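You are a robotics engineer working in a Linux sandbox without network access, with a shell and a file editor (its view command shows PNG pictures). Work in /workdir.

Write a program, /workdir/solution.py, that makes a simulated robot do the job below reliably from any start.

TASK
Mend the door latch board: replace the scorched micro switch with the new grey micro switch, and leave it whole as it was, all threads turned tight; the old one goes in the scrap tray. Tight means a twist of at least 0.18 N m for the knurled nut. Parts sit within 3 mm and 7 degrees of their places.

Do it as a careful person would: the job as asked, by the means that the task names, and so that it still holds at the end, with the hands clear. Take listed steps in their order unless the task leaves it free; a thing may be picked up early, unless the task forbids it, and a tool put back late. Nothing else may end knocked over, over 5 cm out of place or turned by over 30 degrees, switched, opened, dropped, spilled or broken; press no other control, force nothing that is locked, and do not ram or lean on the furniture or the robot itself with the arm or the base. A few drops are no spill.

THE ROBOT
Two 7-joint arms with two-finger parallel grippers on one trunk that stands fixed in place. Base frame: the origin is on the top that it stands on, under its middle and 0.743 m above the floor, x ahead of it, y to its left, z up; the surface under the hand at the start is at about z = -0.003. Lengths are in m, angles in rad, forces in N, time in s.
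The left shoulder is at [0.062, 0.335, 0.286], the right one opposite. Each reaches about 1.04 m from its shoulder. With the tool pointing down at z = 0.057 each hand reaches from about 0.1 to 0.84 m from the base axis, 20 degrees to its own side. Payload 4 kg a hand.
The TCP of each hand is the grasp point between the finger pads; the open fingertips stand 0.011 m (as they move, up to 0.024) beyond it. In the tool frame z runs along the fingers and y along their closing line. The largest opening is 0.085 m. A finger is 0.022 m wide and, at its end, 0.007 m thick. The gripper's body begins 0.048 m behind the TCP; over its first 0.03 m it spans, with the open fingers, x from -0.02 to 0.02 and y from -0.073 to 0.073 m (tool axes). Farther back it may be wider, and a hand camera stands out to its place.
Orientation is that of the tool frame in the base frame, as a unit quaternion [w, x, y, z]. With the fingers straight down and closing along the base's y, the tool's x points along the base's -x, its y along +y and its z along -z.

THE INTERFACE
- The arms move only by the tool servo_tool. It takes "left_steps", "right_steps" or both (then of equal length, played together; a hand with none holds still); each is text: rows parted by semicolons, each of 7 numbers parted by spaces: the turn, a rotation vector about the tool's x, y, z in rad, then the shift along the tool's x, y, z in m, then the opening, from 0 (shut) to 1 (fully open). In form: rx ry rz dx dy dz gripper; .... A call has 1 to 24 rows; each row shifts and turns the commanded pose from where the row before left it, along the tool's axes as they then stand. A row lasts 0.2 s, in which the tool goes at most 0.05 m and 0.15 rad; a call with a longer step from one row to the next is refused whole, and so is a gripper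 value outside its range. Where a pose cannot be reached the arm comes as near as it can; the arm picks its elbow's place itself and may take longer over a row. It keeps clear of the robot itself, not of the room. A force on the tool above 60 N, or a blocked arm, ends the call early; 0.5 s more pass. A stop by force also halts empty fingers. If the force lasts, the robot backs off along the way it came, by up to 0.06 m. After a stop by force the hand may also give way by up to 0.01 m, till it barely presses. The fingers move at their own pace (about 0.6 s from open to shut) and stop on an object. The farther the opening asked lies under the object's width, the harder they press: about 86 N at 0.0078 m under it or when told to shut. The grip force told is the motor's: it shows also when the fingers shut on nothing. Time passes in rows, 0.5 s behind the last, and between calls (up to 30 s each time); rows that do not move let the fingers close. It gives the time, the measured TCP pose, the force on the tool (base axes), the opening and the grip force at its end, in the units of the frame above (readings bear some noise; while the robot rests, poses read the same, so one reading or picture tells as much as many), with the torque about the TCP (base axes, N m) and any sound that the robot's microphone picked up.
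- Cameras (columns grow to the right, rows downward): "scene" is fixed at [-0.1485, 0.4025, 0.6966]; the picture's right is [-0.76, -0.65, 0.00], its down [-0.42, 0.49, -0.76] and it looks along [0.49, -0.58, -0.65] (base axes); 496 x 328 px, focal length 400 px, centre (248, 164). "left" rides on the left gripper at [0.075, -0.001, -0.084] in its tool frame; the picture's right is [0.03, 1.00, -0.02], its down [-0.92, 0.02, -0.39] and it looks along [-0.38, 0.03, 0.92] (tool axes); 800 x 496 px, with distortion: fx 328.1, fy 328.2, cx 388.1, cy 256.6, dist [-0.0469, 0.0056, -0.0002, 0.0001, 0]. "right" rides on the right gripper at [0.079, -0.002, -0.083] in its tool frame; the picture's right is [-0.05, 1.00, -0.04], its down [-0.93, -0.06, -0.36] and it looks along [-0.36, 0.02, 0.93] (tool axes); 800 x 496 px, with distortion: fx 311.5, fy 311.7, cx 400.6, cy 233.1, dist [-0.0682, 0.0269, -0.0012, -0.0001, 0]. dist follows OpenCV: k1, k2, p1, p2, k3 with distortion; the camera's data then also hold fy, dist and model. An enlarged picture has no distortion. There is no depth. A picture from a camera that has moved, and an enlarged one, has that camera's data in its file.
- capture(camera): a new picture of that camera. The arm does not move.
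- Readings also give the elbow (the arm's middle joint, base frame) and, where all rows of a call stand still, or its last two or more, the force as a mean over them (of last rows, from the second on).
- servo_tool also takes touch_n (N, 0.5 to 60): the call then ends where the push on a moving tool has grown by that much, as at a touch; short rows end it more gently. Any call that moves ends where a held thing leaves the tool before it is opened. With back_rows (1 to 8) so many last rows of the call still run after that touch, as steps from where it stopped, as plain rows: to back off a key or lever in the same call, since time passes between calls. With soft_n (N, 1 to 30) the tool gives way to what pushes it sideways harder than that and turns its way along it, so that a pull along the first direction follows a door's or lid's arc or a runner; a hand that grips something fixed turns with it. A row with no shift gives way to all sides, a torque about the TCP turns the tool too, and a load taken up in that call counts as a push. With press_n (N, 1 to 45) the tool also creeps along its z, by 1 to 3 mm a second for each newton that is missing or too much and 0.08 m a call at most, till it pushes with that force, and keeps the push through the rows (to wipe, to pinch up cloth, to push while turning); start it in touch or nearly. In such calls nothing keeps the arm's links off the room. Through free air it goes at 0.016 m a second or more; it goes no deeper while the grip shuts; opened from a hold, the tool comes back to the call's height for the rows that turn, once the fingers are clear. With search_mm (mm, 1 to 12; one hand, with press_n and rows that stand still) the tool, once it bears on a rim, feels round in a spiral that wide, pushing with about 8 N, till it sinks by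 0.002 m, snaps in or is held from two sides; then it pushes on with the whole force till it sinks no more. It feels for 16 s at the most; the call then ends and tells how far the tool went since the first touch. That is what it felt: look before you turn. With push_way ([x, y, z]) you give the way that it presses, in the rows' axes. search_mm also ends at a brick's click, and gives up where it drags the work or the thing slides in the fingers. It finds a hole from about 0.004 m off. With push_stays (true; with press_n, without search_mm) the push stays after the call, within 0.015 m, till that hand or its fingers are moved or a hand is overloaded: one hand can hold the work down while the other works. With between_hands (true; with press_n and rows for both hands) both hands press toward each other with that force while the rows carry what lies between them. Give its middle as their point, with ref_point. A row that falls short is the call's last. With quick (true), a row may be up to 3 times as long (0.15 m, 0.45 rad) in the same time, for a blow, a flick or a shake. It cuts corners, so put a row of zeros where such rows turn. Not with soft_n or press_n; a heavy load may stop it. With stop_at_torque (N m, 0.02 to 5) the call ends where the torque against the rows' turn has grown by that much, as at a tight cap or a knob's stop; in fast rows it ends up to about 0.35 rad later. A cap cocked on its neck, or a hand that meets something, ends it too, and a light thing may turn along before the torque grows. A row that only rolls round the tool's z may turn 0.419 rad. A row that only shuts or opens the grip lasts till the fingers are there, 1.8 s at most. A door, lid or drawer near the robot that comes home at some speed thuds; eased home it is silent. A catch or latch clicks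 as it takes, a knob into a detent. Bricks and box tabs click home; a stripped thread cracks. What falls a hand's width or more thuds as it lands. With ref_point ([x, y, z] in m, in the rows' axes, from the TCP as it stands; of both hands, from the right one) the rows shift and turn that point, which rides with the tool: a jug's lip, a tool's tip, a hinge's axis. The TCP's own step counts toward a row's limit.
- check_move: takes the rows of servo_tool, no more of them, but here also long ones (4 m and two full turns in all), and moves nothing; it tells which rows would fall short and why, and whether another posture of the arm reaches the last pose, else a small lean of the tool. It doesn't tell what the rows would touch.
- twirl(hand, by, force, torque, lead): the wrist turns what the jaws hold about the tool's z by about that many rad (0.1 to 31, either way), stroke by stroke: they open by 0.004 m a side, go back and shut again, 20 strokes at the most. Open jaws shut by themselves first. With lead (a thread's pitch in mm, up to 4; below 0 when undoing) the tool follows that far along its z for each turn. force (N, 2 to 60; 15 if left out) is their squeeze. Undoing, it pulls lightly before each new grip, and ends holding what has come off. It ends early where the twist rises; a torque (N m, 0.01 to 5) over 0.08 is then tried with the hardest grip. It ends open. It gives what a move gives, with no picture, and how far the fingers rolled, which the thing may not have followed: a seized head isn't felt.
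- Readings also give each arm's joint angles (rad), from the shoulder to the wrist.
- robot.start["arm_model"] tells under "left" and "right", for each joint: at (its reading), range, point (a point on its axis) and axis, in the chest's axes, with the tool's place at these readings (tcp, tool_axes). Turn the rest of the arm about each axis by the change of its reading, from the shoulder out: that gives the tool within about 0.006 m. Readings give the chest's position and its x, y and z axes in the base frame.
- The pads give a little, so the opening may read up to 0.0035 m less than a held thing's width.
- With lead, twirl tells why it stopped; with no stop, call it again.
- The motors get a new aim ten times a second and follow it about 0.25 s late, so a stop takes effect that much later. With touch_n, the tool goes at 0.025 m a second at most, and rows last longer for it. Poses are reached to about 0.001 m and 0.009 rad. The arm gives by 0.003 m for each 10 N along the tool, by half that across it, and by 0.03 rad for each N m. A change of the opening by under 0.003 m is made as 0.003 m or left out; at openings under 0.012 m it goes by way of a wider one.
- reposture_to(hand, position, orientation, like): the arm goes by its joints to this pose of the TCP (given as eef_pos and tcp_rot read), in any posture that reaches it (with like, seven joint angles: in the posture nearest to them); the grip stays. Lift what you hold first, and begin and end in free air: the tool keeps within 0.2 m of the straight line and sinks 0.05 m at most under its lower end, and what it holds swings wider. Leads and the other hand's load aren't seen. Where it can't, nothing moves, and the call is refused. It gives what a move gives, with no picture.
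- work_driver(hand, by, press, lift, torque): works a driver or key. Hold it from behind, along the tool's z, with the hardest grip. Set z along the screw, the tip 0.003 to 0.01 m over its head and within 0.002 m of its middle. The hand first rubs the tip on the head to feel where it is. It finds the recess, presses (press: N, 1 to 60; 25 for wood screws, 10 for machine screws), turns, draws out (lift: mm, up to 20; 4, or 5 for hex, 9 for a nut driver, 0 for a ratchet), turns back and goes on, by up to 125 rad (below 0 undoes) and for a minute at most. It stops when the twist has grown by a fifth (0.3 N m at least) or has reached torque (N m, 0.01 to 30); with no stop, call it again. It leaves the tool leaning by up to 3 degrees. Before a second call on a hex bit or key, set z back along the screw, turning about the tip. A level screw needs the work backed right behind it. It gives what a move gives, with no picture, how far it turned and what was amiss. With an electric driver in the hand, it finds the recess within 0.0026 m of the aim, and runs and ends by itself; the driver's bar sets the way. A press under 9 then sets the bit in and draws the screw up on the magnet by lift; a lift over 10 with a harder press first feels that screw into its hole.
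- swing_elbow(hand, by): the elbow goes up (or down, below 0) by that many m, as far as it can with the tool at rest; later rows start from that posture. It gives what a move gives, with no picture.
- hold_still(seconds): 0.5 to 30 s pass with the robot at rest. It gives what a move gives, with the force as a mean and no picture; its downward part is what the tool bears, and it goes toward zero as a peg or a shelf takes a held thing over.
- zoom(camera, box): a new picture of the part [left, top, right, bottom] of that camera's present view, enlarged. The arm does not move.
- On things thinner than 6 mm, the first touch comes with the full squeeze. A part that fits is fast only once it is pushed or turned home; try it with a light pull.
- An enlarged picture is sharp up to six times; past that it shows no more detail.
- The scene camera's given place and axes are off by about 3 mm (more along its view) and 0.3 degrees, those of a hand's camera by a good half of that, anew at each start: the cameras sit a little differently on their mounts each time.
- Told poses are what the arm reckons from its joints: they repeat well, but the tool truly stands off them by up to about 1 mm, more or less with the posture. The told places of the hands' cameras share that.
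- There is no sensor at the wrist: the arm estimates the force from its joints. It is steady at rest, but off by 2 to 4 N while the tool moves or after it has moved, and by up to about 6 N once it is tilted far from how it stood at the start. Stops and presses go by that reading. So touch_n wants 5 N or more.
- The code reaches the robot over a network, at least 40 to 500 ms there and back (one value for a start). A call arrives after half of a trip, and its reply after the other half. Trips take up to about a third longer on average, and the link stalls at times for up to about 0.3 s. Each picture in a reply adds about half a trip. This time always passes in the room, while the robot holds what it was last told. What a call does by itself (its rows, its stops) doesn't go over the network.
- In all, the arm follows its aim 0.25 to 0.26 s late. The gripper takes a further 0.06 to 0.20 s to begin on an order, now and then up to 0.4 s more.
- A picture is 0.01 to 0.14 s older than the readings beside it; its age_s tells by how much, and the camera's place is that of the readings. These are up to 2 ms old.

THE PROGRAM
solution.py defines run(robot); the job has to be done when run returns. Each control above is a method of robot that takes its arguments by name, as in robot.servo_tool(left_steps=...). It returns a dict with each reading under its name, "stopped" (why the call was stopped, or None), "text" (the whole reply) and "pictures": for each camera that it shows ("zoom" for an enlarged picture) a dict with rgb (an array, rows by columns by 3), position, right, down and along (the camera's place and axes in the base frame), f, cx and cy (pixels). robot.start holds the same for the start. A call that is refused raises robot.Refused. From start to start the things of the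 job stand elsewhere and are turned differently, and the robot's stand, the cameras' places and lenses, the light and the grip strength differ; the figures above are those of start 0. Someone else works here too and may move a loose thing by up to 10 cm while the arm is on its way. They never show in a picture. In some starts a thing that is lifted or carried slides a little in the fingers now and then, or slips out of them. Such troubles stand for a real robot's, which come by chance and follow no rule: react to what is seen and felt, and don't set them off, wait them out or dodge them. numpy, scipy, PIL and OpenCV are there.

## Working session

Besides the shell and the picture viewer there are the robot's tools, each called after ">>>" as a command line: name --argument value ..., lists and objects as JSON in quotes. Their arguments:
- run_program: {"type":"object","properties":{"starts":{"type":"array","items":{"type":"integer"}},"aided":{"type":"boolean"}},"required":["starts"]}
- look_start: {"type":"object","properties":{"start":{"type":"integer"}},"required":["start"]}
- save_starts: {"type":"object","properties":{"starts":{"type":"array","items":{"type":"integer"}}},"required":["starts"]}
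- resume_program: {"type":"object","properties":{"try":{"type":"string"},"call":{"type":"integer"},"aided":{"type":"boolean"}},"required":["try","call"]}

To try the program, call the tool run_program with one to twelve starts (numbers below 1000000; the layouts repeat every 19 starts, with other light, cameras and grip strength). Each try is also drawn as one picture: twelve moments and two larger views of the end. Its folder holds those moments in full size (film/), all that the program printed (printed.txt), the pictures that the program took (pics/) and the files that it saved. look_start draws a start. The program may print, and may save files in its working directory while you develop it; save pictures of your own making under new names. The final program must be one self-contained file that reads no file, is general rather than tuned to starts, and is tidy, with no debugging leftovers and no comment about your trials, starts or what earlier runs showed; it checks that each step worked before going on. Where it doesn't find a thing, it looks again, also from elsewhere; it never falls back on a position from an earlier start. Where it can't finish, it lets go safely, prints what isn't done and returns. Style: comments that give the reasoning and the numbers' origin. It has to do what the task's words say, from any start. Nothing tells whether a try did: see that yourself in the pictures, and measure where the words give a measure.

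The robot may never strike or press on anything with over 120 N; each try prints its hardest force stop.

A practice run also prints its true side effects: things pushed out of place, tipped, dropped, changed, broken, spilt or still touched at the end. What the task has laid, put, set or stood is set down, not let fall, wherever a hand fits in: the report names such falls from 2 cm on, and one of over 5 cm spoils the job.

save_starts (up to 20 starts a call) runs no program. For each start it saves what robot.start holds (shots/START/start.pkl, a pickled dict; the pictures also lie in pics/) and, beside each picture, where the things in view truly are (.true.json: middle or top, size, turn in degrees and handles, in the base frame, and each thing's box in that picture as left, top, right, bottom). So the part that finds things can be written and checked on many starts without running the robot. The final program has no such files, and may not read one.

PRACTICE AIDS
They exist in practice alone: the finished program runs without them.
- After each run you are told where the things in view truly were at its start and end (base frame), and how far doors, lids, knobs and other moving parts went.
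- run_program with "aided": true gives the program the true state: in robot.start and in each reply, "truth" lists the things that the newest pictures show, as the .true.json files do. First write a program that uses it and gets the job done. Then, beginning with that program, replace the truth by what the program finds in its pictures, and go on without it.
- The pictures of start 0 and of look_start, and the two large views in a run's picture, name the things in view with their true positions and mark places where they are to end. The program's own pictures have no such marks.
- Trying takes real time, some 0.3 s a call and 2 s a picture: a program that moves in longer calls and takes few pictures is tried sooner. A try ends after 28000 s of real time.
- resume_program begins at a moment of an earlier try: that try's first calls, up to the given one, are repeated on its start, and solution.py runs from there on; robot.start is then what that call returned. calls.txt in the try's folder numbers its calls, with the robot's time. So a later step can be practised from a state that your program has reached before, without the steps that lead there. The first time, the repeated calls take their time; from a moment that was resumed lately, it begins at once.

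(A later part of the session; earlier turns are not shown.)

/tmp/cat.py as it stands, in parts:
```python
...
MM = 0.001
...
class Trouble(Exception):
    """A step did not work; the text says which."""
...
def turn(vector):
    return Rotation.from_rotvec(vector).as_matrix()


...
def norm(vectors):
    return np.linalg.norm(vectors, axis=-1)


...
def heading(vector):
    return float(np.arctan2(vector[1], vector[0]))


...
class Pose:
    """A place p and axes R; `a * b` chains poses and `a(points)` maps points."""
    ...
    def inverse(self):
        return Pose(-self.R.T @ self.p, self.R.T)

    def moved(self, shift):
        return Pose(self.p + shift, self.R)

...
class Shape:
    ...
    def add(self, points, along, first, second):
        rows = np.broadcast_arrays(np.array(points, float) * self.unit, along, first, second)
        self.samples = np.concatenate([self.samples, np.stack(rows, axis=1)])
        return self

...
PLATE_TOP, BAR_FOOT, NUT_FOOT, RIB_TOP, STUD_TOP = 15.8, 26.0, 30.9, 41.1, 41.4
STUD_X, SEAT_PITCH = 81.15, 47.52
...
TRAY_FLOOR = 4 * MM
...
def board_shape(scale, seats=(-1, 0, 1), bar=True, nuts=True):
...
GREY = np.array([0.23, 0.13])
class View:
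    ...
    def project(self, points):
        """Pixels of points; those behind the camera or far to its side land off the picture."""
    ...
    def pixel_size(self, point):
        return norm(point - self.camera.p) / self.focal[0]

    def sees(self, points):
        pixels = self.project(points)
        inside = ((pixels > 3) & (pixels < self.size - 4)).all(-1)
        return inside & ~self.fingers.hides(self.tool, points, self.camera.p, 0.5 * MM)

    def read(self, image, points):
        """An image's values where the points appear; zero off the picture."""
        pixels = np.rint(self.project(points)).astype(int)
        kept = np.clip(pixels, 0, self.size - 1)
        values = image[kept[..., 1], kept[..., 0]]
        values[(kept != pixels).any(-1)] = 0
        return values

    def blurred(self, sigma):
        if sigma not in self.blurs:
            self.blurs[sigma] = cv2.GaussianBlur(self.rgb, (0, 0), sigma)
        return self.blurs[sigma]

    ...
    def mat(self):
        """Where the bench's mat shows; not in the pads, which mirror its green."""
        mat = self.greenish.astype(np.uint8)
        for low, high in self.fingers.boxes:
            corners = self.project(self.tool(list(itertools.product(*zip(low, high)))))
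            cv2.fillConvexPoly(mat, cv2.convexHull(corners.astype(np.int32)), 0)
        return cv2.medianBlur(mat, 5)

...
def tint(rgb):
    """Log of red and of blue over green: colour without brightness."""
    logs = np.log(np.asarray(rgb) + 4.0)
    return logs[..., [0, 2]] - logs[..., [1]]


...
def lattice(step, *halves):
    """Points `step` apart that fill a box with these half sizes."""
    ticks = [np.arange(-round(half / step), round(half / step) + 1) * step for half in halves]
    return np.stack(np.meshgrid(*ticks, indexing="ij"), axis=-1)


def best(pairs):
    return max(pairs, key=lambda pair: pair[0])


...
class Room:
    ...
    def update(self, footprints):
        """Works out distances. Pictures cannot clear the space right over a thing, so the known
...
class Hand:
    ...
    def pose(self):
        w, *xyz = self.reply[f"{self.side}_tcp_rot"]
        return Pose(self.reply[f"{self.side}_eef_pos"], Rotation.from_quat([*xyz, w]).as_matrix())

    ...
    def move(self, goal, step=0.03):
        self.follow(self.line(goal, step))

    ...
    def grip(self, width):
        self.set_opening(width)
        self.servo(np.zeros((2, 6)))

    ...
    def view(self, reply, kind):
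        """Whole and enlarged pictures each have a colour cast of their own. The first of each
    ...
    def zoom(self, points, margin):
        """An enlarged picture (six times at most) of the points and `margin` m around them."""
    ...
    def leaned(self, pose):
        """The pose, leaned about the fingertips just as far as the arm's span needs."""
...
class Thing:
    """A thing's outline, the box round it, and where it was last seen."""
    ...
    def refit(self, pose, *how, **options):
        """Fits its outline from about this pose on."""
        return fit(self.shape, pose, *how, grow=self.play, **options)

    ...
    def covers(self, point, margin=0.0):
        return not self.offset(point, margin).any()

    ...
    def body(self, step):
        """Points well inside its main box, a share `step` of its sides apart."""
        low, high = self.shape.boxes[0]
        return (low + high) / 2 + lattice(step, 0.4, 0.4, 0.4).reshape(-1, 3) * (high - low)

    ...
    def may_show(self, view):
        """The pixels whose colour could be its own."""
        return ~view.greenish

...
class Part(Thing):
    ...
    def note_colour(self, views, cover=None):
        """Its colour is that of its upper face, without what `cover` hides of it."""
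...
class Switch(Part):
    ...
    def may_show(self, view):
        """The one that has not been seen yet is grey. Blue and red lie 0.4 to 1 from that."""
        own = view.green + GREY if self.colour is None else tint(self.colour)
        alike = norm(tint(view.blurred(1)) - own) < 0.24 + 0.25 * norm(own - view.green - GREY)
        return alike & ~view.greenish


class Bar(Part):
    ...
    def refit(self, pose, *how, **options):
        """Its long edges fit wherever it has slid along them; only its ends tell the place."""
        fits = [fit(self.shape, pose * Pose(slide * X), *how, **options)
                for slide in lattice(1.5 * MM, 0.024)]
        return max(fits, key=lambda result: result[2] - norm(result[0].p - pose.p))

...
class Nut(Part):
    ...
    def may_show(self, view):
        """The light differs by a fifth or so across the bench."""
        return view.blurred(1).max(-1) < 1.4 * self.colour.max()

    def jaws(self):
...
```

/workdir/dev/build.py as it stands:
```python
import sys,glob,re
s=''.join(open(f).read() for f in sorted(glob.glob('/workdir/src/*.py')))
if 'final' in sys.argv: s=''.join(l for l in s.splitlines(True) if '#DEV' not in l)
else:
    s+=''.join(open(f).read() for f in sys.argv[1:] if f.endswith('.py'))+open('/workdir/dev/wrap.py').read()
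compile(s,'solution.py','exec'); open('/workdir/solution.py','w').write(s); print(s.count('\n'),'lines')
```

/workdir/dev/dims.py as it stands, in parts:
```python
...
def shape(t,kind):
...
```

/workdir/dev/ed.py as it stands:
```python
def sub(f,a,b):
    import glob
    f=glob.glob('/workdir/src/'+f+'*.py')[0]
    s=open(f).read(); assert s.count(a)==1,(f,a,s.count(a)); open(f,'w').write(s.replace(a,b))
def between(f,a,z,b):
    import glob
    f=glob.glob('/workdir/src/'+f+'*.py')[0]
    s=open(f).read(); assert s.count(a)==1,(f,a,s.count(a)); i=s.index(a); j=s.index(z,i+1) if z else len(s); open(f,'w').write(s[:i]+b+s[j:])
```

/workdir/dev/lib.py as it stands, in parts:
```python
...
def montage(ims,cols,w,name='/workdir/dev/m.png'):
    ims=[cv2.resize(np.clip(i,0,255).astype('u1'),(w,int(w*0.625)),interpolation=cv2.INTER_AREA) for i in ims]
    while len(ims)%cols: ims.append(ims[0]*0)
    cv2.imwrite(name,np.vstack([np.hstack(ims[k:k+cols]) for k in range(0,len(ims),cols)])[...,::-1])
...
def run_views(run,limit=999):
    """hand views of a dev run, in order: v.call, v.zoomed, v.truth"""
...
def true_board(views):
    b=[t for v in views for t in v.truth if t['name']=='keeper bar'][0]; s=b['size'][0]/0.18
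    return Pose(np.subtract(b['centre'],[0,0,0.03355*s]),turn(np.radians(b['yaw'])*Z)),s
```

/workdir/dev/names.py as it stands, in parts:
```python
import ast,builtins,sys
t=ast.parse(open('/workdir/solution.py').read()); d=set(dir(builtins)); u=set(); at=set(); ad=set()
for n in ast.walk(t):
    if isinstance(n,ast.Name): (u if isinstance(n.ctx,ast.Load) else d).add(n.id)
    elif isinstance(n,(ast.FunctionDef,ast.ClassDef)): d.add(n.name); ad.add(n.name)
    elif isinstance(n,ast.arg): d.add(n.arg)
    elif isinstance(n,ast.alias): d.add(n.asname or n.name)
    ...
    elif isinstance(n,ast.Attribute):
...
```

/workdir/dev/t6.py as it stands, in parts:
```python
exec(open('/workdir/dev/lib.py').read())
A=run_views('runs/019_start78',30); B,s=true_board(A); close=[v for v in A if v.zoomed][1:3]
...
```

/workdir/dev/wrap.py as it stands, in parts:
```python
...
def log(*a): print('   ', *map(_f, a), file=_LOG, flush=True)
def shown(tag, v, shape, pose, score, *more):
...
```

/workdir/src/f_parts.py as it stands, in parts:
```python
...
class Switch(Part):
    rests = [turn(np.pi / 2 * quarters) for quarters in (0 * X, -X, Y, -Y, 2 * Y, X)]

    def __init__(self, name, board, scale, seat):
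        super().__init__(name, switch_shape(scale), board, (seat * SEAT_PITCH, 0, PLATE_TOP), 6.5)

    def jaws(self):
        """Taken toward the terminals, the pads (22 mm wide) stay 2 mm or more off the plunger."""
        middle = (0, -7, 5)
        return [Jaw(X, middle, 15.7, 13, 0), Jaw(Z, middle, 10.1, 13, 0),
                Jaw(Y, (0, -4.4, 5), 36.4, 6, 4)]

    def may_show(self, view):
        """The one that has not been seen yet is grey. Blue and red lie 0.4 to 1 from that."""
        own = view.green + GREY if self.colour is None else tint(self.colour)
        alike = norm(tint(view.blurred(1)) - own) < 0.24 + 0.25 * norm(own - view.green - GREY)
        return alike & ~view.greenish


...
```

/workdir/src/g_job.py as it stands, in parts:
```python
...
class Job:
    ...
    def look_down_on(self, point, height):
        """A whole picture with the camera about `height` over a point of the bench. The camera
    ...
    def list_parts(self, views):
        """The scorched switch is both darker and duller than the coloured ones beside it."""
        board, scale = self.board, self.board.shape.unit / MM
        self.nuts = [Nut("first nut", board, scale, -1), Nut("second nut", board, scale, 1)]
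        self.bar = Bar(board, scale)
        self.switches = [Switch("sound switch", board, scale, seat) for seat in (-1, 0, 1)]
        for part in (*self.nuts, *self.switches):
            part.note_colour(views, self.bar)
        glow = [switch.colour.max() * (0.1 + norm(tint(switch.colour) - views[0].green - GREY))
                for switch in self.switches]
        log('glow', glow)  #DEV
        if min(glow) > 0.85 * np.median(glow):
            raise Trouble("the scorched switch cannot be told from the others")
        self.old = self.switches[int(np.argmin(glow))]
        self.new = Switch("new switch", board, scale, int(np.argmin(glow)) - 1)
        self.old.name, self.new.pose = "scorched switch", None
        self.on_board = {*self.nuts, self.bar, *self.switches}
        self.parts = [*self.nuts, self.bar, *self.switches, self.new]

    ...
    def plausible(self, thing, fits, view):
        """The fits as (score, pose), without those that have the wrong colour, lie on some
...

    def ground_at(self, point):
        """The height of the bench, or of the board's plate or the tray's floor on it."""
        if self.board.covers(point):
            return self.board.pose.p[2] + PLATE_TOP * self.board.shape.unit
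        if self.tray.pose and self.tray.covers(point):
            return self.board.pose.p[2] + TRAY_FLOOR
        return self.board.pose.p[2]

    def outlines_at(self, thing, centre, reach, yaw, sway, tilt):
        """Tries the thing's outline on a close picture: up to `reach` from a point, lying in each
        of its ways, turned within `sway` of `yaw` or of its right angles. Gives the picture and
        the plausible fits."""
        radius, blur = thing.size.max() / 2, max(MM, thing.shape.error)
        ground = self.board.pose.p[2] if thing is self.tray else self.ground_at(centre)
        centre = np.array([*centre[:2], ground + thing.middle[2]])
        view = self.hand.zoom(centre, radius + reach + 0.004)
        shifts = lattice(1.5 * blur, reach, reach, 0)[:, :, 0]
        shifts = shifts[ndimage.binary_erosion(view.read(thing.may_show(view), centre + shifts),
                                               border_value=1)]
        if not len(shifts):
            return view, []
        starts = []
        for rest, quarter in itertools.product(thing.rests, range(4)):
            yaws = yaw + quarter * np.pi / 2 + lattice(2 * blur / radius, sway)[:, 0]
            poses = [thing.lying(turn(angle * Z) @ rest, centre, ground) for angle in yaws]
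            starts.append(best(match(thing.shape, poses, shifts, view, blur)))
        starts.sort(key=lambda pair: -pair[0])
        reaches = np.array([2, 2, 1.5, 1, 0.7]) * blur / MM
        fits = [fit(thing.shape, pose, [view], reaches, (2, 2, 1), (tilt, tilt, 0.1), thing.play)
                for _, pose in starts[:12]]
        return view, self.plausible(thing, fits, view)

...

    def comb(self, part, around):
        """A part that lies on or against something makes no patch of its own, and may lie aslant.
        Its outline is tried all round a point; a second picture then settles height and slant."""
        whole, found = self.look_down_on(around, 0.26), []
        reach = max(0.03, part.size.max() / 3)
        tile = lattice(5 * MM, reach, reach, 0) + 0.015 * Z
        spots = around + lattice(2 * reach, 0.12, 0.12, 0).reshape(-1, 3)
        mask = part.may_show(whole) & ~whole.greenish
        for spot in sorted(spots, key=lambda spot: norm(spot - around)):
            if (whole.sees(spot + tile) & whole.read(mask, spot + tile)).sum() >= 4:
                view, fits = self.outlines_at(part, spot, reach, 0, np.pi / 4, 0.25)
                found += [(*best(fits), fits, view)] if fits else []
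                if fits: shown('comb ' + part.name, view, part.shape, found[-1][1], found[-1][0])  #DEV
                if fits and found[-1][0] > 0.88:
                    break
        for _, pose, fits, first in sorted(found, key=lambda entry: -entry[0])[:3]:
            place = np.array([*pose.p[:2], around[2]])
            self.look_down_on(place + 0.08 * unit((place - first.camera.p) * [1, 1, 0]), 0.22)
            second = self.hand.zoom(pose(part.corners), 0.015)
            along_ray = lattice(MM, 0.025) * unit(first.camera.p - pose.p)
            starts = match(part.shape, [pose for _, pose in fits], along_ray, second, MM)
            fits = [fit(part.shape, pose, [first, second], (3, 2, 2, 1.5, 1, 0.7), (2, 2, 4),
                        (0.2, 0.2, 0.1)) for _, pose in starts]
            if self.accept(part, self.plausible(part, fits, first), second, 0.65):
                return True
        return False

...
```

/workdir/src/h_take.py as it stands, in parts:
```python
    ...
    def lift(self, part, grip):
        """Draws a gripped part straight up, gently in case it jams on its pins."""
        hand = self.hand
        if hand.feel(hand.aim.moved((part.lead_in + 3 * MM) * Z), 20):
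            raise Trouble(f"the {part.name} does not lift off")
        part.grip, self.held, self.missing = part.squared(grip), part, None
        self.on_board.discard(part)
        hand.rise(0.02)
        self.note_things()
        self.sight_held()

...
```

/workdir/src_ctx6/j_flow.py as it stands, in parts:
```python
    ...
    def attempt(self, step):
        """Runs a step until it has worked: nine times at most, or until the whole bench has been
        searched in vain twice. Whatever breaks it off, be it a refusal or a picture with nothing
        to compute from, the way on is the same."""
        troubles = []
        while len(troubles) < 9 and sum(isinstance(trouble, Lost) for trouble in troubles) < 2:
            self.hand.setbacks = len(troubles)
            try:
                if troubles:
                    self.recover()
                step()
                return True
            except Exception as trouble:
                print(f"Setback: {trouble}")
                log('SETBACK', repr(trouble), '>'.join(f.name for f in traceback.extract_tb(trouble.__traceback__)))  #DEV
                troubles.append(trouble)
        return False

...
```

```bash
cd /workdir && f=runs/029_start216/log.txt; n=$(grep -n SETBACK $f | head -1 | cut -d: -f1); sed -n $((n-10)),$((n+4))p $f | cut -c1-175; grep -v "servo\|go_over" $f | sed -n '/SETBACK/,$p' | head -14 | cut -c1-170; grep "board score" $f | cut -c1-150; echo; f=runs/029_start212/log.txt; n=$(grep -n SETBACK $f | head -1 | cut -d: -f1); sed -n $((n-6)),$((n+3))p $f | cut -c1-175; grep -v "servo\|go_over" $f | sed -n '/SETBACK/,$p' | head -22 | cut -c1-170
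```

```text
213 t443 servo l 2 0.43  [340.3 -320.2 29] F [-0.6 -2.2 1.2] Tz 0.1 w 0.0368 0.0 q3,7 [0.37 -2.32] el [0.2 -0.05 0.4] 
214 t445 servo l 5 0.43  [340.9 -319.8 58.7] F [-0.5 -0.9 0.5] Tz 0.01 w 0.0368 0.1 q3,7 [0.37 -2.33] el [0.2 -0.05 0.42] 
    sight second nut score 0.89 [0.34 -0.319 -0.003] [0 0.9 -0.18] ERR [0.4 0.8 -0.6] yaw -107.5/74.0 tilt 0.0/0
    go_over 3 54 cost 0.08945 gap [0.035 0.157] route gap [0.035 0.157] top 0.102 [0.554 -1.149 0.086 0.319 0 -0]
217 t451 servo l 21 0.28  [287.5 -175 86.3] F [-1.7 -0.3 0.6] Tz 0.13 w 0.0237 0.0 q3,7 [-0.09 -0.38] el [0.2 0.06 0.58] 
    sight keeper bar score 0.80 [0.287 -0.176 0.025] [-0.15 -0.39 0.17] ERR [0.9 0.2 -0.6] yaw -47.5/-47.0 tilt 0.0/0
219 t453 servo l 2 0.23  [286.7 -175.5 76.1] F [-0.9 0.3 0.6] Tz -0.02 w 0.0196 0.0 q3,7 [-0.09 -0.38] el [0.2 0.06 0.58] 
220 t455 servo l 7 0.23 {'touch_n': 8} [287.4 -175.7 55.1] F [-2.8 -0.4 0.4] Tz 0.14 w 0.0196 0.0 q3,7 [-0.09 -0.38] el [0.21 0.05 0.57] 
221 t456 servo l 2 0.00  [287.2 -175.9 56.3] F [-1.1 1.1 1.6] Tz 0.02 w 0.0085 34.7 q3,7 [-0.09 -0.38] el [0.21 0.05 0.57] 
222 t458 servo l 7 0.00 {'touch_n': 20} [286.8 -176.3 68.5] F [0.5 0.6 -1.7] Tz -0.05 w 0.0 28.3 q3,7 [-0.09 -0.38] el [0.21 0.06 0.57] ['stopped in row 5 (left hand): the hel
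    SETBACK Trouble('the keeper bar does not lift off') attempt><lambda>>put_aside>take>close_on>lift
223 t459 servo l 3 0.00  [287.1 -176.1 68.5] F [0.6 0.7 -1.9] Tz -0.04 w 0.0 27.6 q3,7 [-0.09 -0.38] el [0.21 0.06 0.57] 
224 t461 servo l 2 0.14  [287.1 -176.2 68.5] F [0.7 0.8 -1.9] Tz -0.05 w 0.012 0.1 q3,7 [-0.09 -0.38] el [0.21 0.06 0.57] 
225 t462 servo l 5 0.14  [286.9 -175.8 98.2] F [0.1 0.6 1.1] Tz -0.07 w 0.012 0.1 q3,7 [-0.09 -0.38] el [0.2 0.07 0.58] 
    go_over 90 135 cost 0.2165 gap [0.147 0.113] route gap [0.062 0.113] top 0.2102 [0.525 -1.244 0.21 1.095 0.132 -0.068]
    SETBACK Trouble('the keeper bar does not lift off') attempt><lambda>>put_aside>take>close_on>lift
    comb keeper bar score 0.73 [0.283 -0.17 0.03] ERR [-3.1 4.9 -11.2] yaw -47.8/-48.0 tilt 177.6/0
    comb keeper bar score 0.71 [0.405 -0.075 0.013] ERR [121.1 101.8 -27.5] yaw -47.7/-48.0 tilt 161.4/0
    comb2 keeper bar score 0.59 [0.406 -0.075 0.006] [0.59 0.59] ERR [125.8 105.4 -28.7] yaw -46.1/-48.0 tilt 100.9/0
    comb keeper bar score 0.63 [0.27 -0.198 0.022] ERR [-10.1 -17.8 -11.5] yaw 132.9/-48.0 tilt 96.7/0
291 t916 swing l 1  {'by': 0.2} [235.5 -204.6 130.2] F [0.4 -0.9 1.4] Tz 0.15 w 0.0851 0.0 q3,7 [-0.3 0.46] el [0.21 0.1 0.61] 
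    comb keeper bar score 0.42 [-0.028 -0.035 0.013] ERR [-313.2 139 -27.8] yaw -155.3/-48.0 tilt 171.1/0
307 t1050 swing l 1  {'by': 0.2} [-149.5 -131.4 130.6] F [-0.3 -0.1 0.6] Tz 0.09 w 0.0851 0.1 q3,7 [-1.03 -2.32] el [0.08 0 0.55] 
    comb keeper bar score 0.51 [0.528 -0.203 0.013] ERR [242.9 -26.3 -27.9] yaw -45.7/-48.0 tilt 166.4/0
    comb2 keeper bar score 0.50 [0.533 -0.208 0.007] [0.44 0.44 0.44 0.5] ERR [252.4 -27.5 -26.9] yaw -46.1/-48.0 tilt 93.4/0
    comb keeper bar score 0.65 [0.326 -0.138 0.03] ERR [38.5 36.1 -11.2] yaw -47.7/-48.0 tilt 170.3/0
    comb keeper bar score 0.64 [0.41 -0.075 0.013] ERR [125.2 101.1 -27.8] yaw -46.2/-48.0 tilt 167.9/0
    comb keeper bar score 0.66 [0.483 -0.151 0.013] ERR [197.9 25.4 -27.8] yaw 134.0/-48.0 tilt 167.9/0
    comb keeper bar score 0.52 [0.561 -0.24 0.006] ERR [280.5 -59.9 -26.7] yaw 133.0/-48.0 tilt 87.3/0
    board score 0.77 [0.288 -0.175 -0.003] 188.6 ERR [1.9 1.4 -0.4] yaw -47.5/-48.0 tilt 0.0/0 size 0.188
    board score 0.90 [0.287 -0.175 -0.003] 187.8 ERR [1 0.6 -0.8] yaw -47.5/-48.0 tilt 0.0/0 size 0.188

299 t502 servo l 3 0.00 {'touch_n': 20} [180.9 -80.8 32.4] F [4.5 0.4 -0.8] Tz -0.23 w 0.026 88.2 q3,7 [-0.1 -0.72] el [0.16 0.08 0.61] 
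300 t503 servo l 3 0.00  [180.3 -81 53] F [2.2 1.7 -0.7] Tz -0.06 w 0.026 88.6 q3,7 [-0.11 -0.72] el [0.15 0.1 0.62] 
    held first nut score 0.88 [0.181 -0.081 0.021] [-0.52 -0.08 0.42] [0 0 0] ERR [0.5 0.2 0.5] yaw -38.8/-26.0 tilt 0.4/0
    home cost 0
    go_over 2 16 cost 0.01459 gap [0.035 0.182] route gap [0.035 0.113] top 0.102 [0.457 -1.127 0.093 0.45 -0.002 -0.002]
303 t505 servo l 7 0.00  [217.3 -83.7 102.1] F [1 0 1.3] Tz -0.01 w 0.0 70.9 q3,7 [-0.13 -0.62] el [0.16 0.13 0.64] ['stopped in row 4 (left hand): the held thing left the too
    SETBACK Trouble('stopped in row 4 (left hand): the held thing left the tool; the commanded pose is now the measured one') attempt><lambda>>fit_in>go_over>follow
304 t506 servo l 3 0.00  [217.1 -83.6 101.8] F [0.9 0.8 1.3] Tz -0.01 w 0.0 70.7 q3,7 [-0.13 -0.62] el [0.16 0.13 0.64] 
305 t507 servo l 2 0.14  [217.1 -83.6 101.8] F [0.9 0.8 1.4] Tz -0.01 w 0.0121 0.1 q3,7 [-0.13 -0.62] el [0.16 0.13 0.64] 
306 t509 servo l 5 0.14  [217.2 -83.9 132.4] F [1 1.6 1.1] Tz -0.06 w 0.0121 0.0 q3,7 [-0.13 -0.62] el [0.16 0.14 0.65] 
    SETBACK Lost('the first nut was not found') attempt>recover>find
    recognise nothing first nut [0.08 -0.017 0.004]
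    recognise first nut score 0.74 [0.081 -0.018 -0.007] [0.72 0.74 0.71 0.72 0.45 0.48 0.43 0.49] ERR [0.4 0.1 1.2] yaw 95.1/-6.0 tilt 0.0/0
    sight first nut score 0.63 [0.081 -0.018 -0.007] [-0.18 -0.27 0.07] ERR [0.3 -0.2 1.2] yaw -38.9/-6.0 tilt 0.0/0
    held first nut score 0.63 [0.081 -0.018 0.022] [0.21 0 0.12] [-0 -0.01 0] ERR [0.7 -0.4 1.7] yaw -173.8/-6.0 tilt 0.4/0
    home cost inf
    held first nut score 0.81 [0.18 -0.08 0.022] [-0.71 -0 0.46] [0 -0.01 0] ERR [0.1 -0.2 0.1] yaw 36.0/-156.0 tilt 0.9/0
    bare? 3 0
    lowered [-0.696 -0.546 0.124]
    sight first nut score 0.78 [0.18 -0.08 -0.008] [0.42 0.11 -0.05] ERR [-0.2 -0.4 0.8] yaw 36.2/-155.0 tilt 0.0/0
    sight first nut score 0.87 [0.18 -0.08 -0.008] [0.52 0.13 0.09] ERR [0.3 -0.3 0.9] yaw 36.2/-155.0 tilt 0.0/0
    held first nut score 0.84 [0.18 -0.081 0.022] [-0.23 -0.04 0.42] [0 -0 0] ERR [0.4 0.1 0.3] yaw -143.6/-155.0 tilt 0.2/0
    home cost 0
507 t750 swing l 1  {'by': 0.2} [180.5 -80.4 53.2] F [2.9 1.1 1] Tz -0.16 w 0.026 88.3 q3,7 [-0.37 0.87] el [0.2 0.11 0.61] 
    board near first nut score 0.75 [0.266 -0.168 -0.008] [0.27 -0.17 -0.02] 
    held first nut score 0.98 [0.256 -0.082 0.062] [0.07 -0.01 -0.01] [0 0 0] ERR [0.3 -0.2 0.1] yaw -106.4/-118.0 tilt 0.2/0
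    lowered [-0.043 -0.353 3.318]
    searched -3.5
    sight first nut score 0.90 [0.256 -0.082 0.03] [0.58 0 -0.06] ERR [0.3 -0.3 -0.4] yaw -106.3/-115.0 tilt 0.0/0
    sight second nut score 0.88 [0.201 -0.301 -0.007] [0.1 -0.13 0.09] ERR [0.5 -0.3 1.1] yaw -23.8/46.0 tilt 0.0/0
    held second nut score 0.96 [0.201 -0.301 0.021] [-0.81 0.03 0.16] [-0 -0 -0] ERR [-0 -0.1 0.8] yaw -23.9/47.0 tilt 0.2/0
    home cost 0
```

```bash
cd /workdir && cat > /tmp/t11.py <<'E'
exec(open('dev/lib.py').read())
V=[v for v in run_views('runs/029_start212') if 303<v.call<485]
ims=[]; p=np.array([0.081,-0.018,0.002])
for v in V:
    if v.sees(p[None])[0]:
        c=v.project(p); k=v.pixel_size(p)/0.0002
        im=cv2.warpAffine((255*(v.rgb/255)**0.6).astype('u1'),np.array([[k,0,400-k*c[0]],[0,k,250-k*c[1]]]),(800,500))
        cv2.putText(im,'%d %s %d'%(v.call,'z'*v.zoomed,v.read(v.blurred(1),p[None]+[0.008,0,0.004]).max()),(5,60),0,2,(255,255,0),4); ims.append(im)
print(len(V),len(ims))
montage(ims[:36],6,260)
E
python3 /tmp/t11.py; grep -n "SETBACK Lost" -B1 runs/029_start212/log.txt | cut -c1-100; ls runs/029_start212/o4*
```

```text
101 31
372-461 t683 servo l 1 1.00  [204.1 -426.9 157.8] F [2.2 0.6 1.4] Tz -0.25 w 0.0853 0.1 q3,7 [0.53 0
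373:    SETBACK Lost('the first nut was not found') attempt>recover>find
runs/029_start212/o408_comb_first_nut.jpg
runs/029_start212/o417_comb_first_nut.jpg
runs/029_start212/o475_recognise_first_nut.jpg
runs/029_start212/o479_sight_first_nut.jpg
runs/029_start212/o485_held_first_nut.jpg
runs/029_start212/o489_held_first_nut.jpg
runs/029_start212/o496_sight_first_nut.jpg
```

View /workdir/dev/m.png

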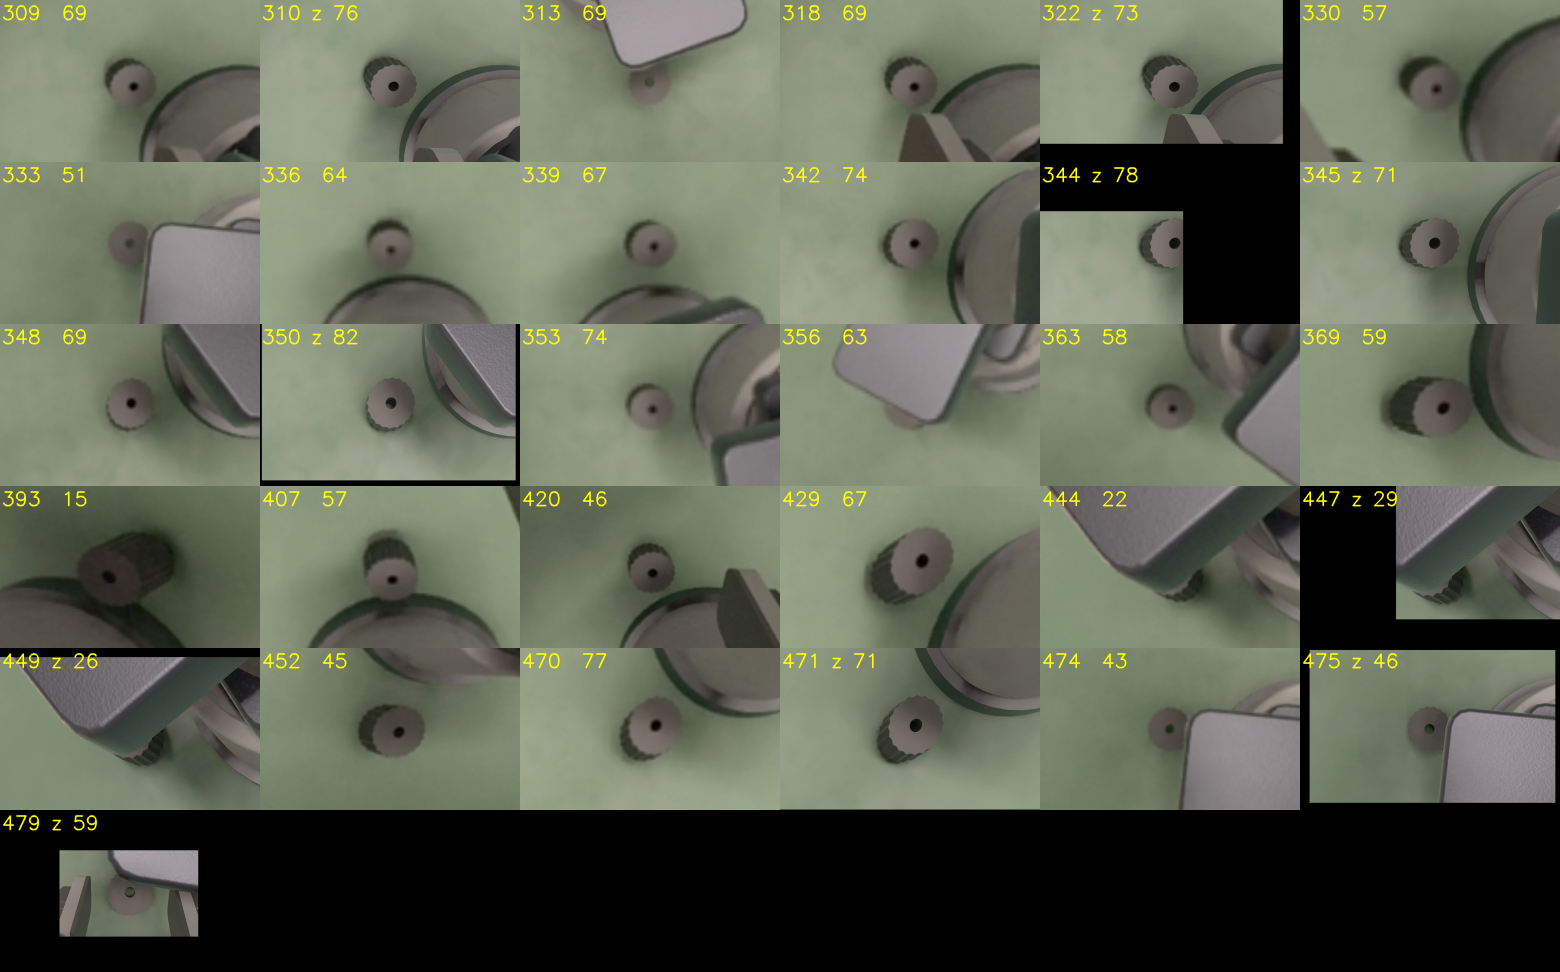

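```bash
cd /workdir && cat > /tmp/t14.py <<'E'
exec(open('dev/lib.py').read())
import os, multiprocessing as mp
def one(r):
    A=run_views(r); tb,s=true_board(A)
    board=Thing('b',board_shape(s,(),False,False),tb)
    Zs=[v for v in A if v.zoomed and 0.2<v.camera.p[2]<0.37][:2]
    nuts=[Nut('n',board,s,k) for k in (-1,1)]; bar=Bar(board,s)
    for n in nuts: n.note_colour(Zs,bar)
    B=[];G=[]
    for v in A:
        if not v.zoomed: continue
        for t in v.truth:
            if t['name']=='knurled nut' and t['tilt']<5:
                P=np.array(t['centre'])+[0,0,0.008*s]+0.007*np.array([X,Y,-X,-Y])
                if v.sees(P).all(): B.append(np.median(v.read(v.blurred(1),P).max(-1))); G.append(v.read(v.greenish,P).mean())
    m=np.median(Zs[0].rgb[Zs[0].greenish].max(-1))
    return r[5:],[round(float(n.colour.max())) for n in nuts],np.percentile(B,[0,50,90,100]).round(),round(m),round(max(B)/min(n.colour.max() for n in nuts),2),round(np.mean(G),2)
with mp.Pool(4) as p:
    for x in p.map(one,sorted(glob.glob('runs/02[89]_start*'))): print(*x)
E
OMP_NUM_THREADS=1 timeout 550 python3 /tmp/t14.py
```

```text
028_start101 [41, 48] [15. 37. 70. 86.] 103 2.1 0.08
028_start104 [32, 47] [ 9. 26. 51. 54.] 97 1.7 0.05
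028_start201 [34, 56] [13. 30. 66. 82.] 99 2.41 0.01
028_start202 [78, 75] [ 20.  44.  91. 100.] 103 1.33 0.03
028_start203 [48, 50] [15. 28. 58. 67.] 110 1.4 0.19
028_start204 [63, 44] [11. 30. 67. 73.] 97 1.65 0.01
028_start206 [38, 60] [19. 30. 53. 79.] 89 2.08 0.02
028_start209 [49, 53] [14. 28. 51. 82.] 95 1.67 0.12
029_start204 [66, 55] [11. 32. 54. 73.] 99 1.32 0.02
029_start210 [35, 41] [ 8. 20. 36. 54.] 74 1.53 0.02
029_start211 [61, 71] [12. 26. 64. 72.] 111 1.18 0.12
029_start212 [42, 61] [12. 33. 67. 84.] 104 2.0 0.0
029_start213 [45, 45] [ 9. 26. 42. 60.] 90 1.34 0.03
029_start214 [45, 54] [10. 39. 71. 76.] 99 1.7 0.11
029_start215 [68, 69] [ 22.  46.  91. 108.] 155 1.58 0.08
029_start216 [74, 85] [21. 77. 87. 98.] 123 1.32 0.01
029_start217 [73, 58] [13. 31. 52. 76.] 124 1.31 0.0
029_start218 [30, 47] [16. 30. 57. 79.] 110 2.64 0.08
numpy/_core/fromnumeric.py:3860: RuntimeWarning: Mean of empty slice.
  return _methods._mean(a, axis=axis, dtype=dtype,
numpy/_core/_methods.py:136: RuntimeWarning: invalid value encountered in divide
  ret = um.true_divide(
numpy/_core/fromnumeric.py:3860: RuntimeWarning: Mean of empty slice.
  return _methods._mean(a, axis=axis, dtype=dtype,
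numpy/_core/_methods.py:136: RuntimeWarning: invalid value encountered in divide
  ret = um.true_divide(
numpy/_core/fromnumeric.py:3860: RuntimeWarning: Mean of empty slice.
  return _methods._mean(a, axis=axis, dtype=dtype,
numpy/_core/_methods.py:136: RuntimeWarning: invalid value encountered in divide
  ret = um.true_divide(
```

```bash
cd /workdir && cat > /tmp/e4.py <<'E'
exec(open('/workdir/dev/ed.py').read())
sub('f_parts','''        """The light differs by a fifth or so across the bench."""
        return view.blurred(1).max(-1) < 1.4 * self.colour.max()
''','''        """Its dark rim mirrors the mat. Its top shines, by up to 50 levels against the light."""
        excess = view.blurred(1).max(-1) - self.colour.max()
        return excess < np.where(view.greenish, 0, 55)
''')
E
python3 /tmp/e4.py; cat > /tmp/t15.py <<'E'
exec(open('dev/lib.py').read())
import os, multiprocessing as mp, warnings; warnings.simplefilter('ignore')
def one(r):
    A=run_views(r); tb,s=true_board(A)
    g={True:A[0].green,False:A[1].green}
    for v in A: v.green=g[v.zoomed]
    board=Thing('b',board_shape(s,(),False,False),tb)
    Zs=[v for v in A if v.zoomed and 0.2<v.camera.p[2]<0.37][:2]
    bar=Bar(board,s); nuts=[Nut('n',board,s,k) for k in (-1,1)]
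    for n in nuts: n.note_colour(Zs,bar)
    c=[t for v in A for t in v.truth if t['name'].startswith('scorched')][0]['centre']
    old=Switch('o',board,s,round(tb.inverse()(c)[0]/s/MM/SEAT_PITCH)); old.note_colour(Zs,bar)
    parts={'knurled nut':min(nuts,key=lambda n:n.colour.max()),'keeper bar':bar,'scorched micro switch':old,'grey micro switch':Switch('n',board,s,0)}
    F={k:[] for k in parts}
    for v in A:
        if v.camera.p[2]>0.36: continue
        for t in v.truth:
            p=parts.get(t['name'])
            if p and t['tilt']<5 and ('switch' not in t['name'] or not board.covers(t['centre'])):
                R=turn(np.radians(t['yaw']+90*('switch' in t['name']))*Z); pose=Pose(t['centre']-R@p.middle,R); P=pose(p.body(0.13))
                if v.sees(P).all(): F[t['name']].append(v.read(p.may_show(v),P).mean())
    return r[5:],*['%s %d %s'%(k[:5],len(f),np.sort(f)[:3].round(2)) for k,f in F.items()]
with mp.Pool(4) as p:
    for x in p.map(one,sorted(glob.glob('runs/02[89]_start*'))): print(*x)
E
OMP_NUM_THREADS=1 timeout 550 python3 /tmp/t15.py
```

```text
028_start101 knurl 52 [0.96 0.98 0.98] keepe 8 [0.99 1.   1.  ] scorc 6 [0.38 0.74 0.97] grey  12 [0.88 0.96 0.99]
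028_start104 knurl 52 [0.93 0.94 0.98] keepe 8 [1. 1. 1.] scorc 6 [0.43 0.48 0.57] grey  10 [0.96 0.97 0.97]
028_start201 knurl 48 [0.94 0.97 0.97] keepe 8 [1. 1. 1.] scorc 5 [0.56 0.69 0.7 ] grey  6 [0.92 0.99 1.  ]
028_start202 knurl 44 [0.96 0.96 0.97] keepe 9 [1. 1. 1.] scorc 6 [0.57 0.57 0.63] grey  7 [1. 1. 1.]
028_start203 knurl 44 [0.95 0.97 0.98] keepe 10 [1. 1. 1.] scorc 6 [0.45 0.58 0.64] grey  10 [0.92 1.   1.  ]
028_start204 knurl 46 [0.92 0.93 0.94] keepe 9 [1. 1. 1.] scorc 4 [0.65 0.99 1.  ] grey  10 [0.98 0.99 1.  ]
028_start206 knurl 42 [0.97 0.97 0.98] keepe 12 [1. 1. 1.] scorc 6 [0.89 0.93 0.97] grey  8 [0.96 0.99 0.99]
028_start209 knurl 41 [0.96 0.96 0.98] keepe 7 [1. 1. 1.] scorc 5 [0.9  0.96 0.98] grey  12 [0.97 0.97 0.97]
029_start204 knurl 35 [0.94 0.94 0.95] keepe 4 [1. 1. 1.] scorc 4 [0.76 0.98 1.  ] grey  6 [0.99 0.99 0.99]
029_start210 knurl 39 [0.96 0.96 0.97] keepe 6 [1. 1. 1.] scorc 5 [0.5  0.64 0.73] grey  11 [0.94 0.95 0.96]
029_start211 knurl 41 [0.96 0.96 0.96] keepe 7 [1. 1. 1.] scorc 6 [0.65 0.66 0.71] grey  5 [0.98 1.   1.  ]
029_start212 knurl 82 [0.92 0.96 0.96] keepe 17 [1. 1. 1.] scorc 18 [0.42 0.48 0.49] grey  15 [0.96 0.98 0.99]
029_start213 knurl 40 [0.97 0.98 0.98] keepe 11 [1. 1. 1.] scorc 6 [0.67 0.69 0.7 ] grey  7 [0.63 0.69 0.85]
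029_start214 knurl 45 [0.95 0.98 0.98] keepe 8 [1. 1. 1.] scorc 5 [0.54 0.6  0.79] grey  5 [0.97 0.97 0.99]
029_start215 knurl 48 [0.96 0.96 0.97] keepe 7 [1. 1. 1.] scorc 6 [0.   0.71 0.96] grey  11 [0.96 0.98 0.98]
029_start216 knurl 152 [0.95 0.96 0.96] keepe 61 [1. 1. 1.] scorc 0 [] grey  59 [0.99 1.   1.  ]
029_start217 knurl 36 [0.96 0.97 0.97] keepe 9 [1. 1. 1.] scorc 4 [0.67 0.72 0.76] grey  6 [0.98 0.99 1.  ]
029_start218 knurl 53 [0.96 0.96 0.96] keepe 10 [0.99 1.   1.  ] scorc 7 [0.85 0.88 0.89] grey  13 [0.96 0.98 0.99]
```

```bash
cd /workdir && cat > /tmp/t16.py <<'E'
exec(open('/tmp/t15.py').read().split('    F={k')[0]+'''
    out=[]
    for v in A:
        if v.camera.p[2]>0.36: continue
        for t in v.truth:
            if t['name'].startswith('scorched') and t['tilt']<5 and not board.covers(t['centre']):
                p=old; R=turn(np.radians(t['yaw']+90)*Z); pose=Pose(t['centre']-R@p.middle,R); P=pose(p.body(0.13))
                if v.sees(P).all():
                    c=v.read(v.blurred(1),P); d=tint(c)-tint(old.colour); q=np.array(t['centre'])
                    u=v.project(q); k=v.pixel_size(q)/0.0001
                    im=cv2.warpAffine((255*(v.rgb/255)**0.6).astype('u1'),np.array([[k,0,400-k*u[0]],[0,k,250-k*u[1]]]),(800,500))
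                    bg=v.read(v.blurred(1),q[None]+0.016*R[:,0])
                    out.append((v.read(p.may_show(v),P).mean(),np.percentile(d,[15,50,85],axis=0).T.round(2).ravel(),np.percentile(c.max(-1),[50,85]).round(),(tint(bg)-tint(old.colour)).round(2),round(bg.max()),im))
    return (r[5:],old.colour,(tint(old.colour)-g[True]-GREY).round(2),*min(out,key=lambda o:o[0])) if out else None
''')
ims=[]
with mp.Pool(4) as p:
    for x in p.map(one,sorted(glob.glob('runs/02[89]_start*'))):
        if x and x[3]<0.66: print(*x[:3],round(x[3],2),*x[4:-1]); ims.append(x[-1])
montage(ims,6,240)
E
OMP_NUM_THREADS=1 timeout 550 python3 /tmp/t16.py
```

```text
028_start101 [53. 43. 30.] [ 0.03 -0.19] 0.38 [ 0.04  0.22  0.52 -0.62 -0.33 -0.11] [53. 98.] [[1.01 0.16]] 105
028_start104 [50.  47.  34.5] [ 0.08 -0.24] 0.43 [ 0.04  0.12  0.28 -0.52 -0.31  0.04] [28. 39.] [[ 0.13 -0.  ]] 19
028_start201 [52. 46. 35.] [ 0.11 -0.13] 0.56 [ 0.01  0.15  0.31 -0.34 -0.2   0.07] [39. 55.] [[ 0.73 -0.18]] 95
028_start202 [79.5 71.  65. ] [ 0.12 -0.08] 0.57 [ 0.03  0.08  0.24 -0.46 -0.22 -0.05] [51. 70.] [[-0.01 -0.08]] 33
028_start203 [56. 50. 38.] [ 0.18 -0.05] 0.45 [ 0.03  0.12  0.32 -0.47 -0.28 -0.03] [32. 48.] [[ 0.01 -0.18]] 21
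028_start204 [62.  51.  41.5] [ 0.22 -0.07] 0.65 [ 0.03  0.11  0.28 -0.43 -0.18 -0.05] [40. 49.] [[ 0.75 -0.29]] 80
029_start210 [50.  46.  35.5] [ 0.08 -0.27] 0.5 [ 0.04  0.15  0.28 -0.46 -0.23  0.11] [23. 34.] [[0.25 0.07]] 17
029_start211 [75.5 66.  62. ] [0.17 0.01] 0.65 [ 0.01  0.08  0.21 -0.28 -0.19 -0.01] [47. 55.] [[ 0.06 -0.1 ]] 22
029_start212 [58.  47.  34.5] [ 0.11 -0.14] 0.42 [ 0.08  0.23  0.56 -0.52 -0.24 -0.02] [54. 96.] [[ 1.03 -0.46]] 116
029_start214 [59. 49. 35.] [ 0.12 -0.14] 0.54 [-0.02  0.13  0.27 -0.6  -0.21  0.01] [25. 57.] [[-0.18  0.07]] 64
029_start215 [70. 62. 42.] [ 0.1  -0.22] 0.0 [0.84 0.86 0.88 0.51 0.52 0.54] [121. 138.] [[0.85 0.5 ]] 110
```

View /workdir/dev/m.png

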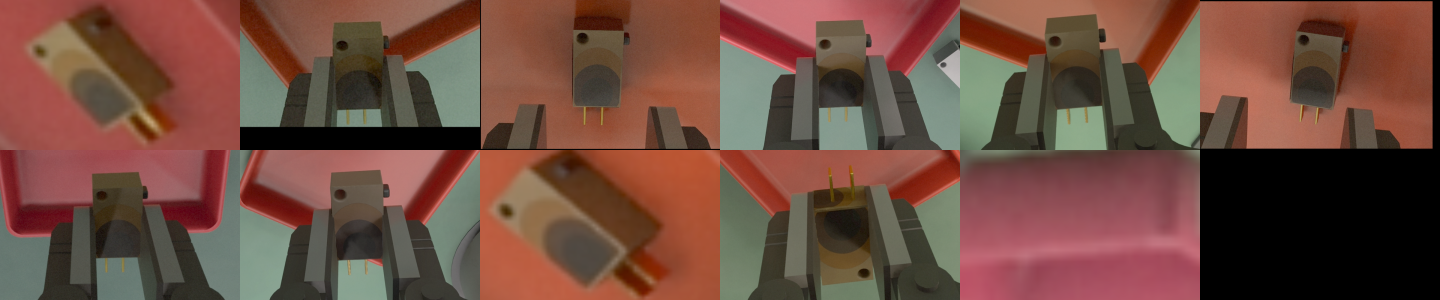

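```bash
cd /workdir && cat > /tmp/e5.py <<'E'
exec(open('/workdir/dev/ed.py').read())
sub('f_parts','''(0 * X, -X, Y, -Y, 2 * Y, X)]
''','''(0 * X, -X, Y, -Y, 2 * Y, X)]
    scorched = False
''')
sub('f_parts','''        """The one that has not been seen yet is grey. Blue and red lie 0.4 to 1 from that."""
''','''        """The scorched one has many tints, but all are dark. The one that has not been seen yet
        is grey; blue and red lie 0.4 to 1 from that."""
        if self.scorched:
            return (view.blurred(1).max(-1) < self.colour.max() + 35) & ~view.greenish
''')
sub('g_job','''        self.old.name, self.new.pose = "scorched switch", None''','''        self.old.name, self.old.scorched, self.new.pose = "scorched switch", True, None''')
between('g_job','    def ground_at','    def outlines_at','''    def grounds_at(self, thing, point):
        """Heights at which a thing may lie: on the bench, the board's plate or the tray's floor.
        The bar may also lie across the switches or the tray's rim, which are equally high."""
        heights = [0.0]
        for under, floor in ((self.board, PLATE_TOP * thing.shape.unit), (self.tray, TRAY_FLOOR)):
            if thing is not self.tray and under.covers(point):
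                heights = [floor, BAR_FOOT * thing.shape.unit] if thing is self.bar else [floor]
        return self.board.pose.p[2] + np.array(heights)

''')
sub('g_job','''        ground = self.board.pose.p[2] if thing is self.tray else self.ground_at(centre)
        centre = np.array([*centre[:2], ground + thing.middle[2]])
''','''        grounds = self.grounds_at(thing, centre)
        centre = np.array([*centre[:2], grounds[0] + thing.middle[2]])
''')
sub('g_job','for rest, quarter in itertools.product(thing.rests, range(4)):','for ground, rest, quarter in itertools.product(grounds, thing.rests, range(4)):')
sub('g_job','for _, pose in starts[:12]]','for _, pose in starts[:12 * len(grounds)]]')
between('g_job','    def comb(self','            second = self.hand.zoom','''    def glimpses(self, part, around):
        """Tries a part's outline all round a point, and first at its home, into which it may have
        fallen back. Yields each close picture with its plausible fits."""
        whole, home = self.look_down_on(around, 0.26), self.board.pose * part.home
        if norm(home.p - around) < 0.1:
            view = self.hand.zoom(home(part.corners), 0.015)
            result = part.refit(home, [view], (3, 2, 1.5, 1, 0.7), (2, 2, 1), (0.03, 0.03, 0.1))
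            yield view, self.plausible(part, [result], view)
        reach = max(0.03, part.size.max() / 3)
        tile = lattice(5 * MM, reach, reach, 0) + 0.015 * Z
        spots = around + lattice(2 * reach, 0.12, 0.12, 0).reshape(-1, 3)
        mask = part.may_show(whole) & ~whole.greenish
        for spot in sorted(spots, key=lambda spot: norm(spot - around)):
            if (whole.sees(spot + tile) & whole.read(mask, spot + tile)).sum() >= 4:
                yield self.outlines_at(part, spot, reach, 0, np.pi / 4, 0.25)

    def comb(self, part, around):
        """A part that lies on or against something makes no patch of its own, and may lie aslant.
        A second picture, from across it, settles height and slant of the likeliest glimpses."""
        found = []
        for view, fits in self.glimpses(part, around):
            found += [(*best(fits), fits, view)] if fits else []
            if fits: shown('comb ' + part.name, view, part.shape, found[-1][1], found[-1][0])  #DEV
            if fits and found[-1][0] > 0.88:
                break
        for _, pose, fits, first in sorted(found, key=lambda entry: -entry[0])[:3]:
            place = np.array([*pose.p[:2], around[2]])
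            across = turn(heading(pose.R[:, part.size.argmax()]) * Z) @ Y
            across *= np.copysign(0.08, across @ (place - first.camera.p))
            self.look_down_on(place + across, 0.22)
''')
sub('j_flow','searched in vain twice.','searched in vain thrice.')
sub('j_flow','for trouble in troubles) < 2','for trouble in troubles) < 3')
sub('h_take','''raise Trouble(f"the {part.name} does not lift off")''','''raise Trouble(f"the {part.name} jammed or slipped as it was lifted")''')
E
python3 /tmp/e5.py && python3 dev/names.py; awk 'length>100 && !/#DEV/' src/*.py | head; cat dev/x_drop.py
```

```text
undefined set() attrs set() unused {'n', '__call__', '_', '__getattr__', '__mul__'}


# ---- dev only: simulated slips
_J = {}; _init = Job.__init__
def _init2(self, robot):
    _init(self, robot); _J.update(job=self, rng=np.random.default_rng(int(robot.start['pictures']['left']['f'] * 1000)), n=0)
Job.__init__ = _init2
_follow = Hand.follow
_P = {'keeper': 0.7, 'first': 0.3, 'second': 0.3, 'scorched': 0.5, 'new': 0.5, 'switch': 0}
def _follow2(self, poses):
    job, rng = _J['job'], _J['rng']
    if self is job.hand and job.holds() and len(poses) > 5 and _J['n'] < 5 and rng.random() < _P[job.held.name.split()[0]] and traceback.extract_stack()[-2].name == 'go_over' and poses[-1].p[2] < 0.3:
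        _J['n'] += 1; _P[job.held.name.split()[0]] *= 0.4
        k = int(rng.integers(2, min(len(poses) - 1, 20))); rows = self.rows(poses[:k + 2]); t = list(self.steps(rows[:k]).values())[0]
        self.set_opening(self.width + 0.02); t += '; ' + list(self.steps(rows[k:]).values())[0]
        self.reply = self.robot.servo_tool(left_steps=t); self.aim = self.pose; self.grip(0)
        log('DROPPED', job.held.name, self.pose.p)
        raise Trouble('drop ' + job.held.name)
    _follow(self, poses)
Hand.follow = _follow2
Job.tighten = lambda self, nut: None
```

```bash
cd /workdir && cat > dev/x_lift.py <<'E'


# ---- dev only: simulated slips at lift-off and just over the home
_J = {}; _init = Job.__init__
def _init2(self, robot):
    _init(self, robot); _J.update(job=self, rng=np.random.default_rng(int(robot.start['pictures']['left']['f'] * 1000)), done=set())
Job.__init__ = _init2
def _now(part, kind):
    key = (part.name, kind)
    if key in _J['done']: return False
    _J['done'].add(key)
    return _J['rng'].random() < (1 if 'bar' in part.name else 0.3 if 'nut' in part.name else 0.6)
_lift = Job.lift
def _lift2(self, part, grip):
    if part in self.on_board and _now(part, 'lift'):
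        h = self.hand; up = part.lead_in * _J['rng'].uniform(0.5, 1.3) + 0.002
        h.move(h.aim.moved(up * Z), 0.005); h.grip(h.width + 0.012); h.move(h.aim.moved(0.015 * Z)); h.grip(0)
        log('DROPPED at lift', part.name, up); raise Trouble('drop at lift ' + part.name)
    _lift(self, part, grip)
Job.lift = _lift2
_lower = Job.lower
def _lower2(self, place, clearance):
    part, h = self.held, self.hand
    if traceback.extract_stack()[-2].name == 'fit_in' and _now(part, 'lower'):
        off = _J['rng'].normal(0, 0.002, 3) * [1, 1, 0]
        h.move(h.leaned(place * part.grip).moved(clearance * Z + off), 0.015); h.grip(h.width + 0.012); h.move(h.aim.moved(0.015 * Z)); h.grip(0)
        log('DROPPED at lower', part.name, off); raise Trouble('drop at lower ' + part.name)
    return _lower(self, place, clearance)
Job.lower = _lower2
Job.tighten = lambda self, nut: None
E
python3 dev/build.py dev/x_lift.py
```

```text
2088 lines
```

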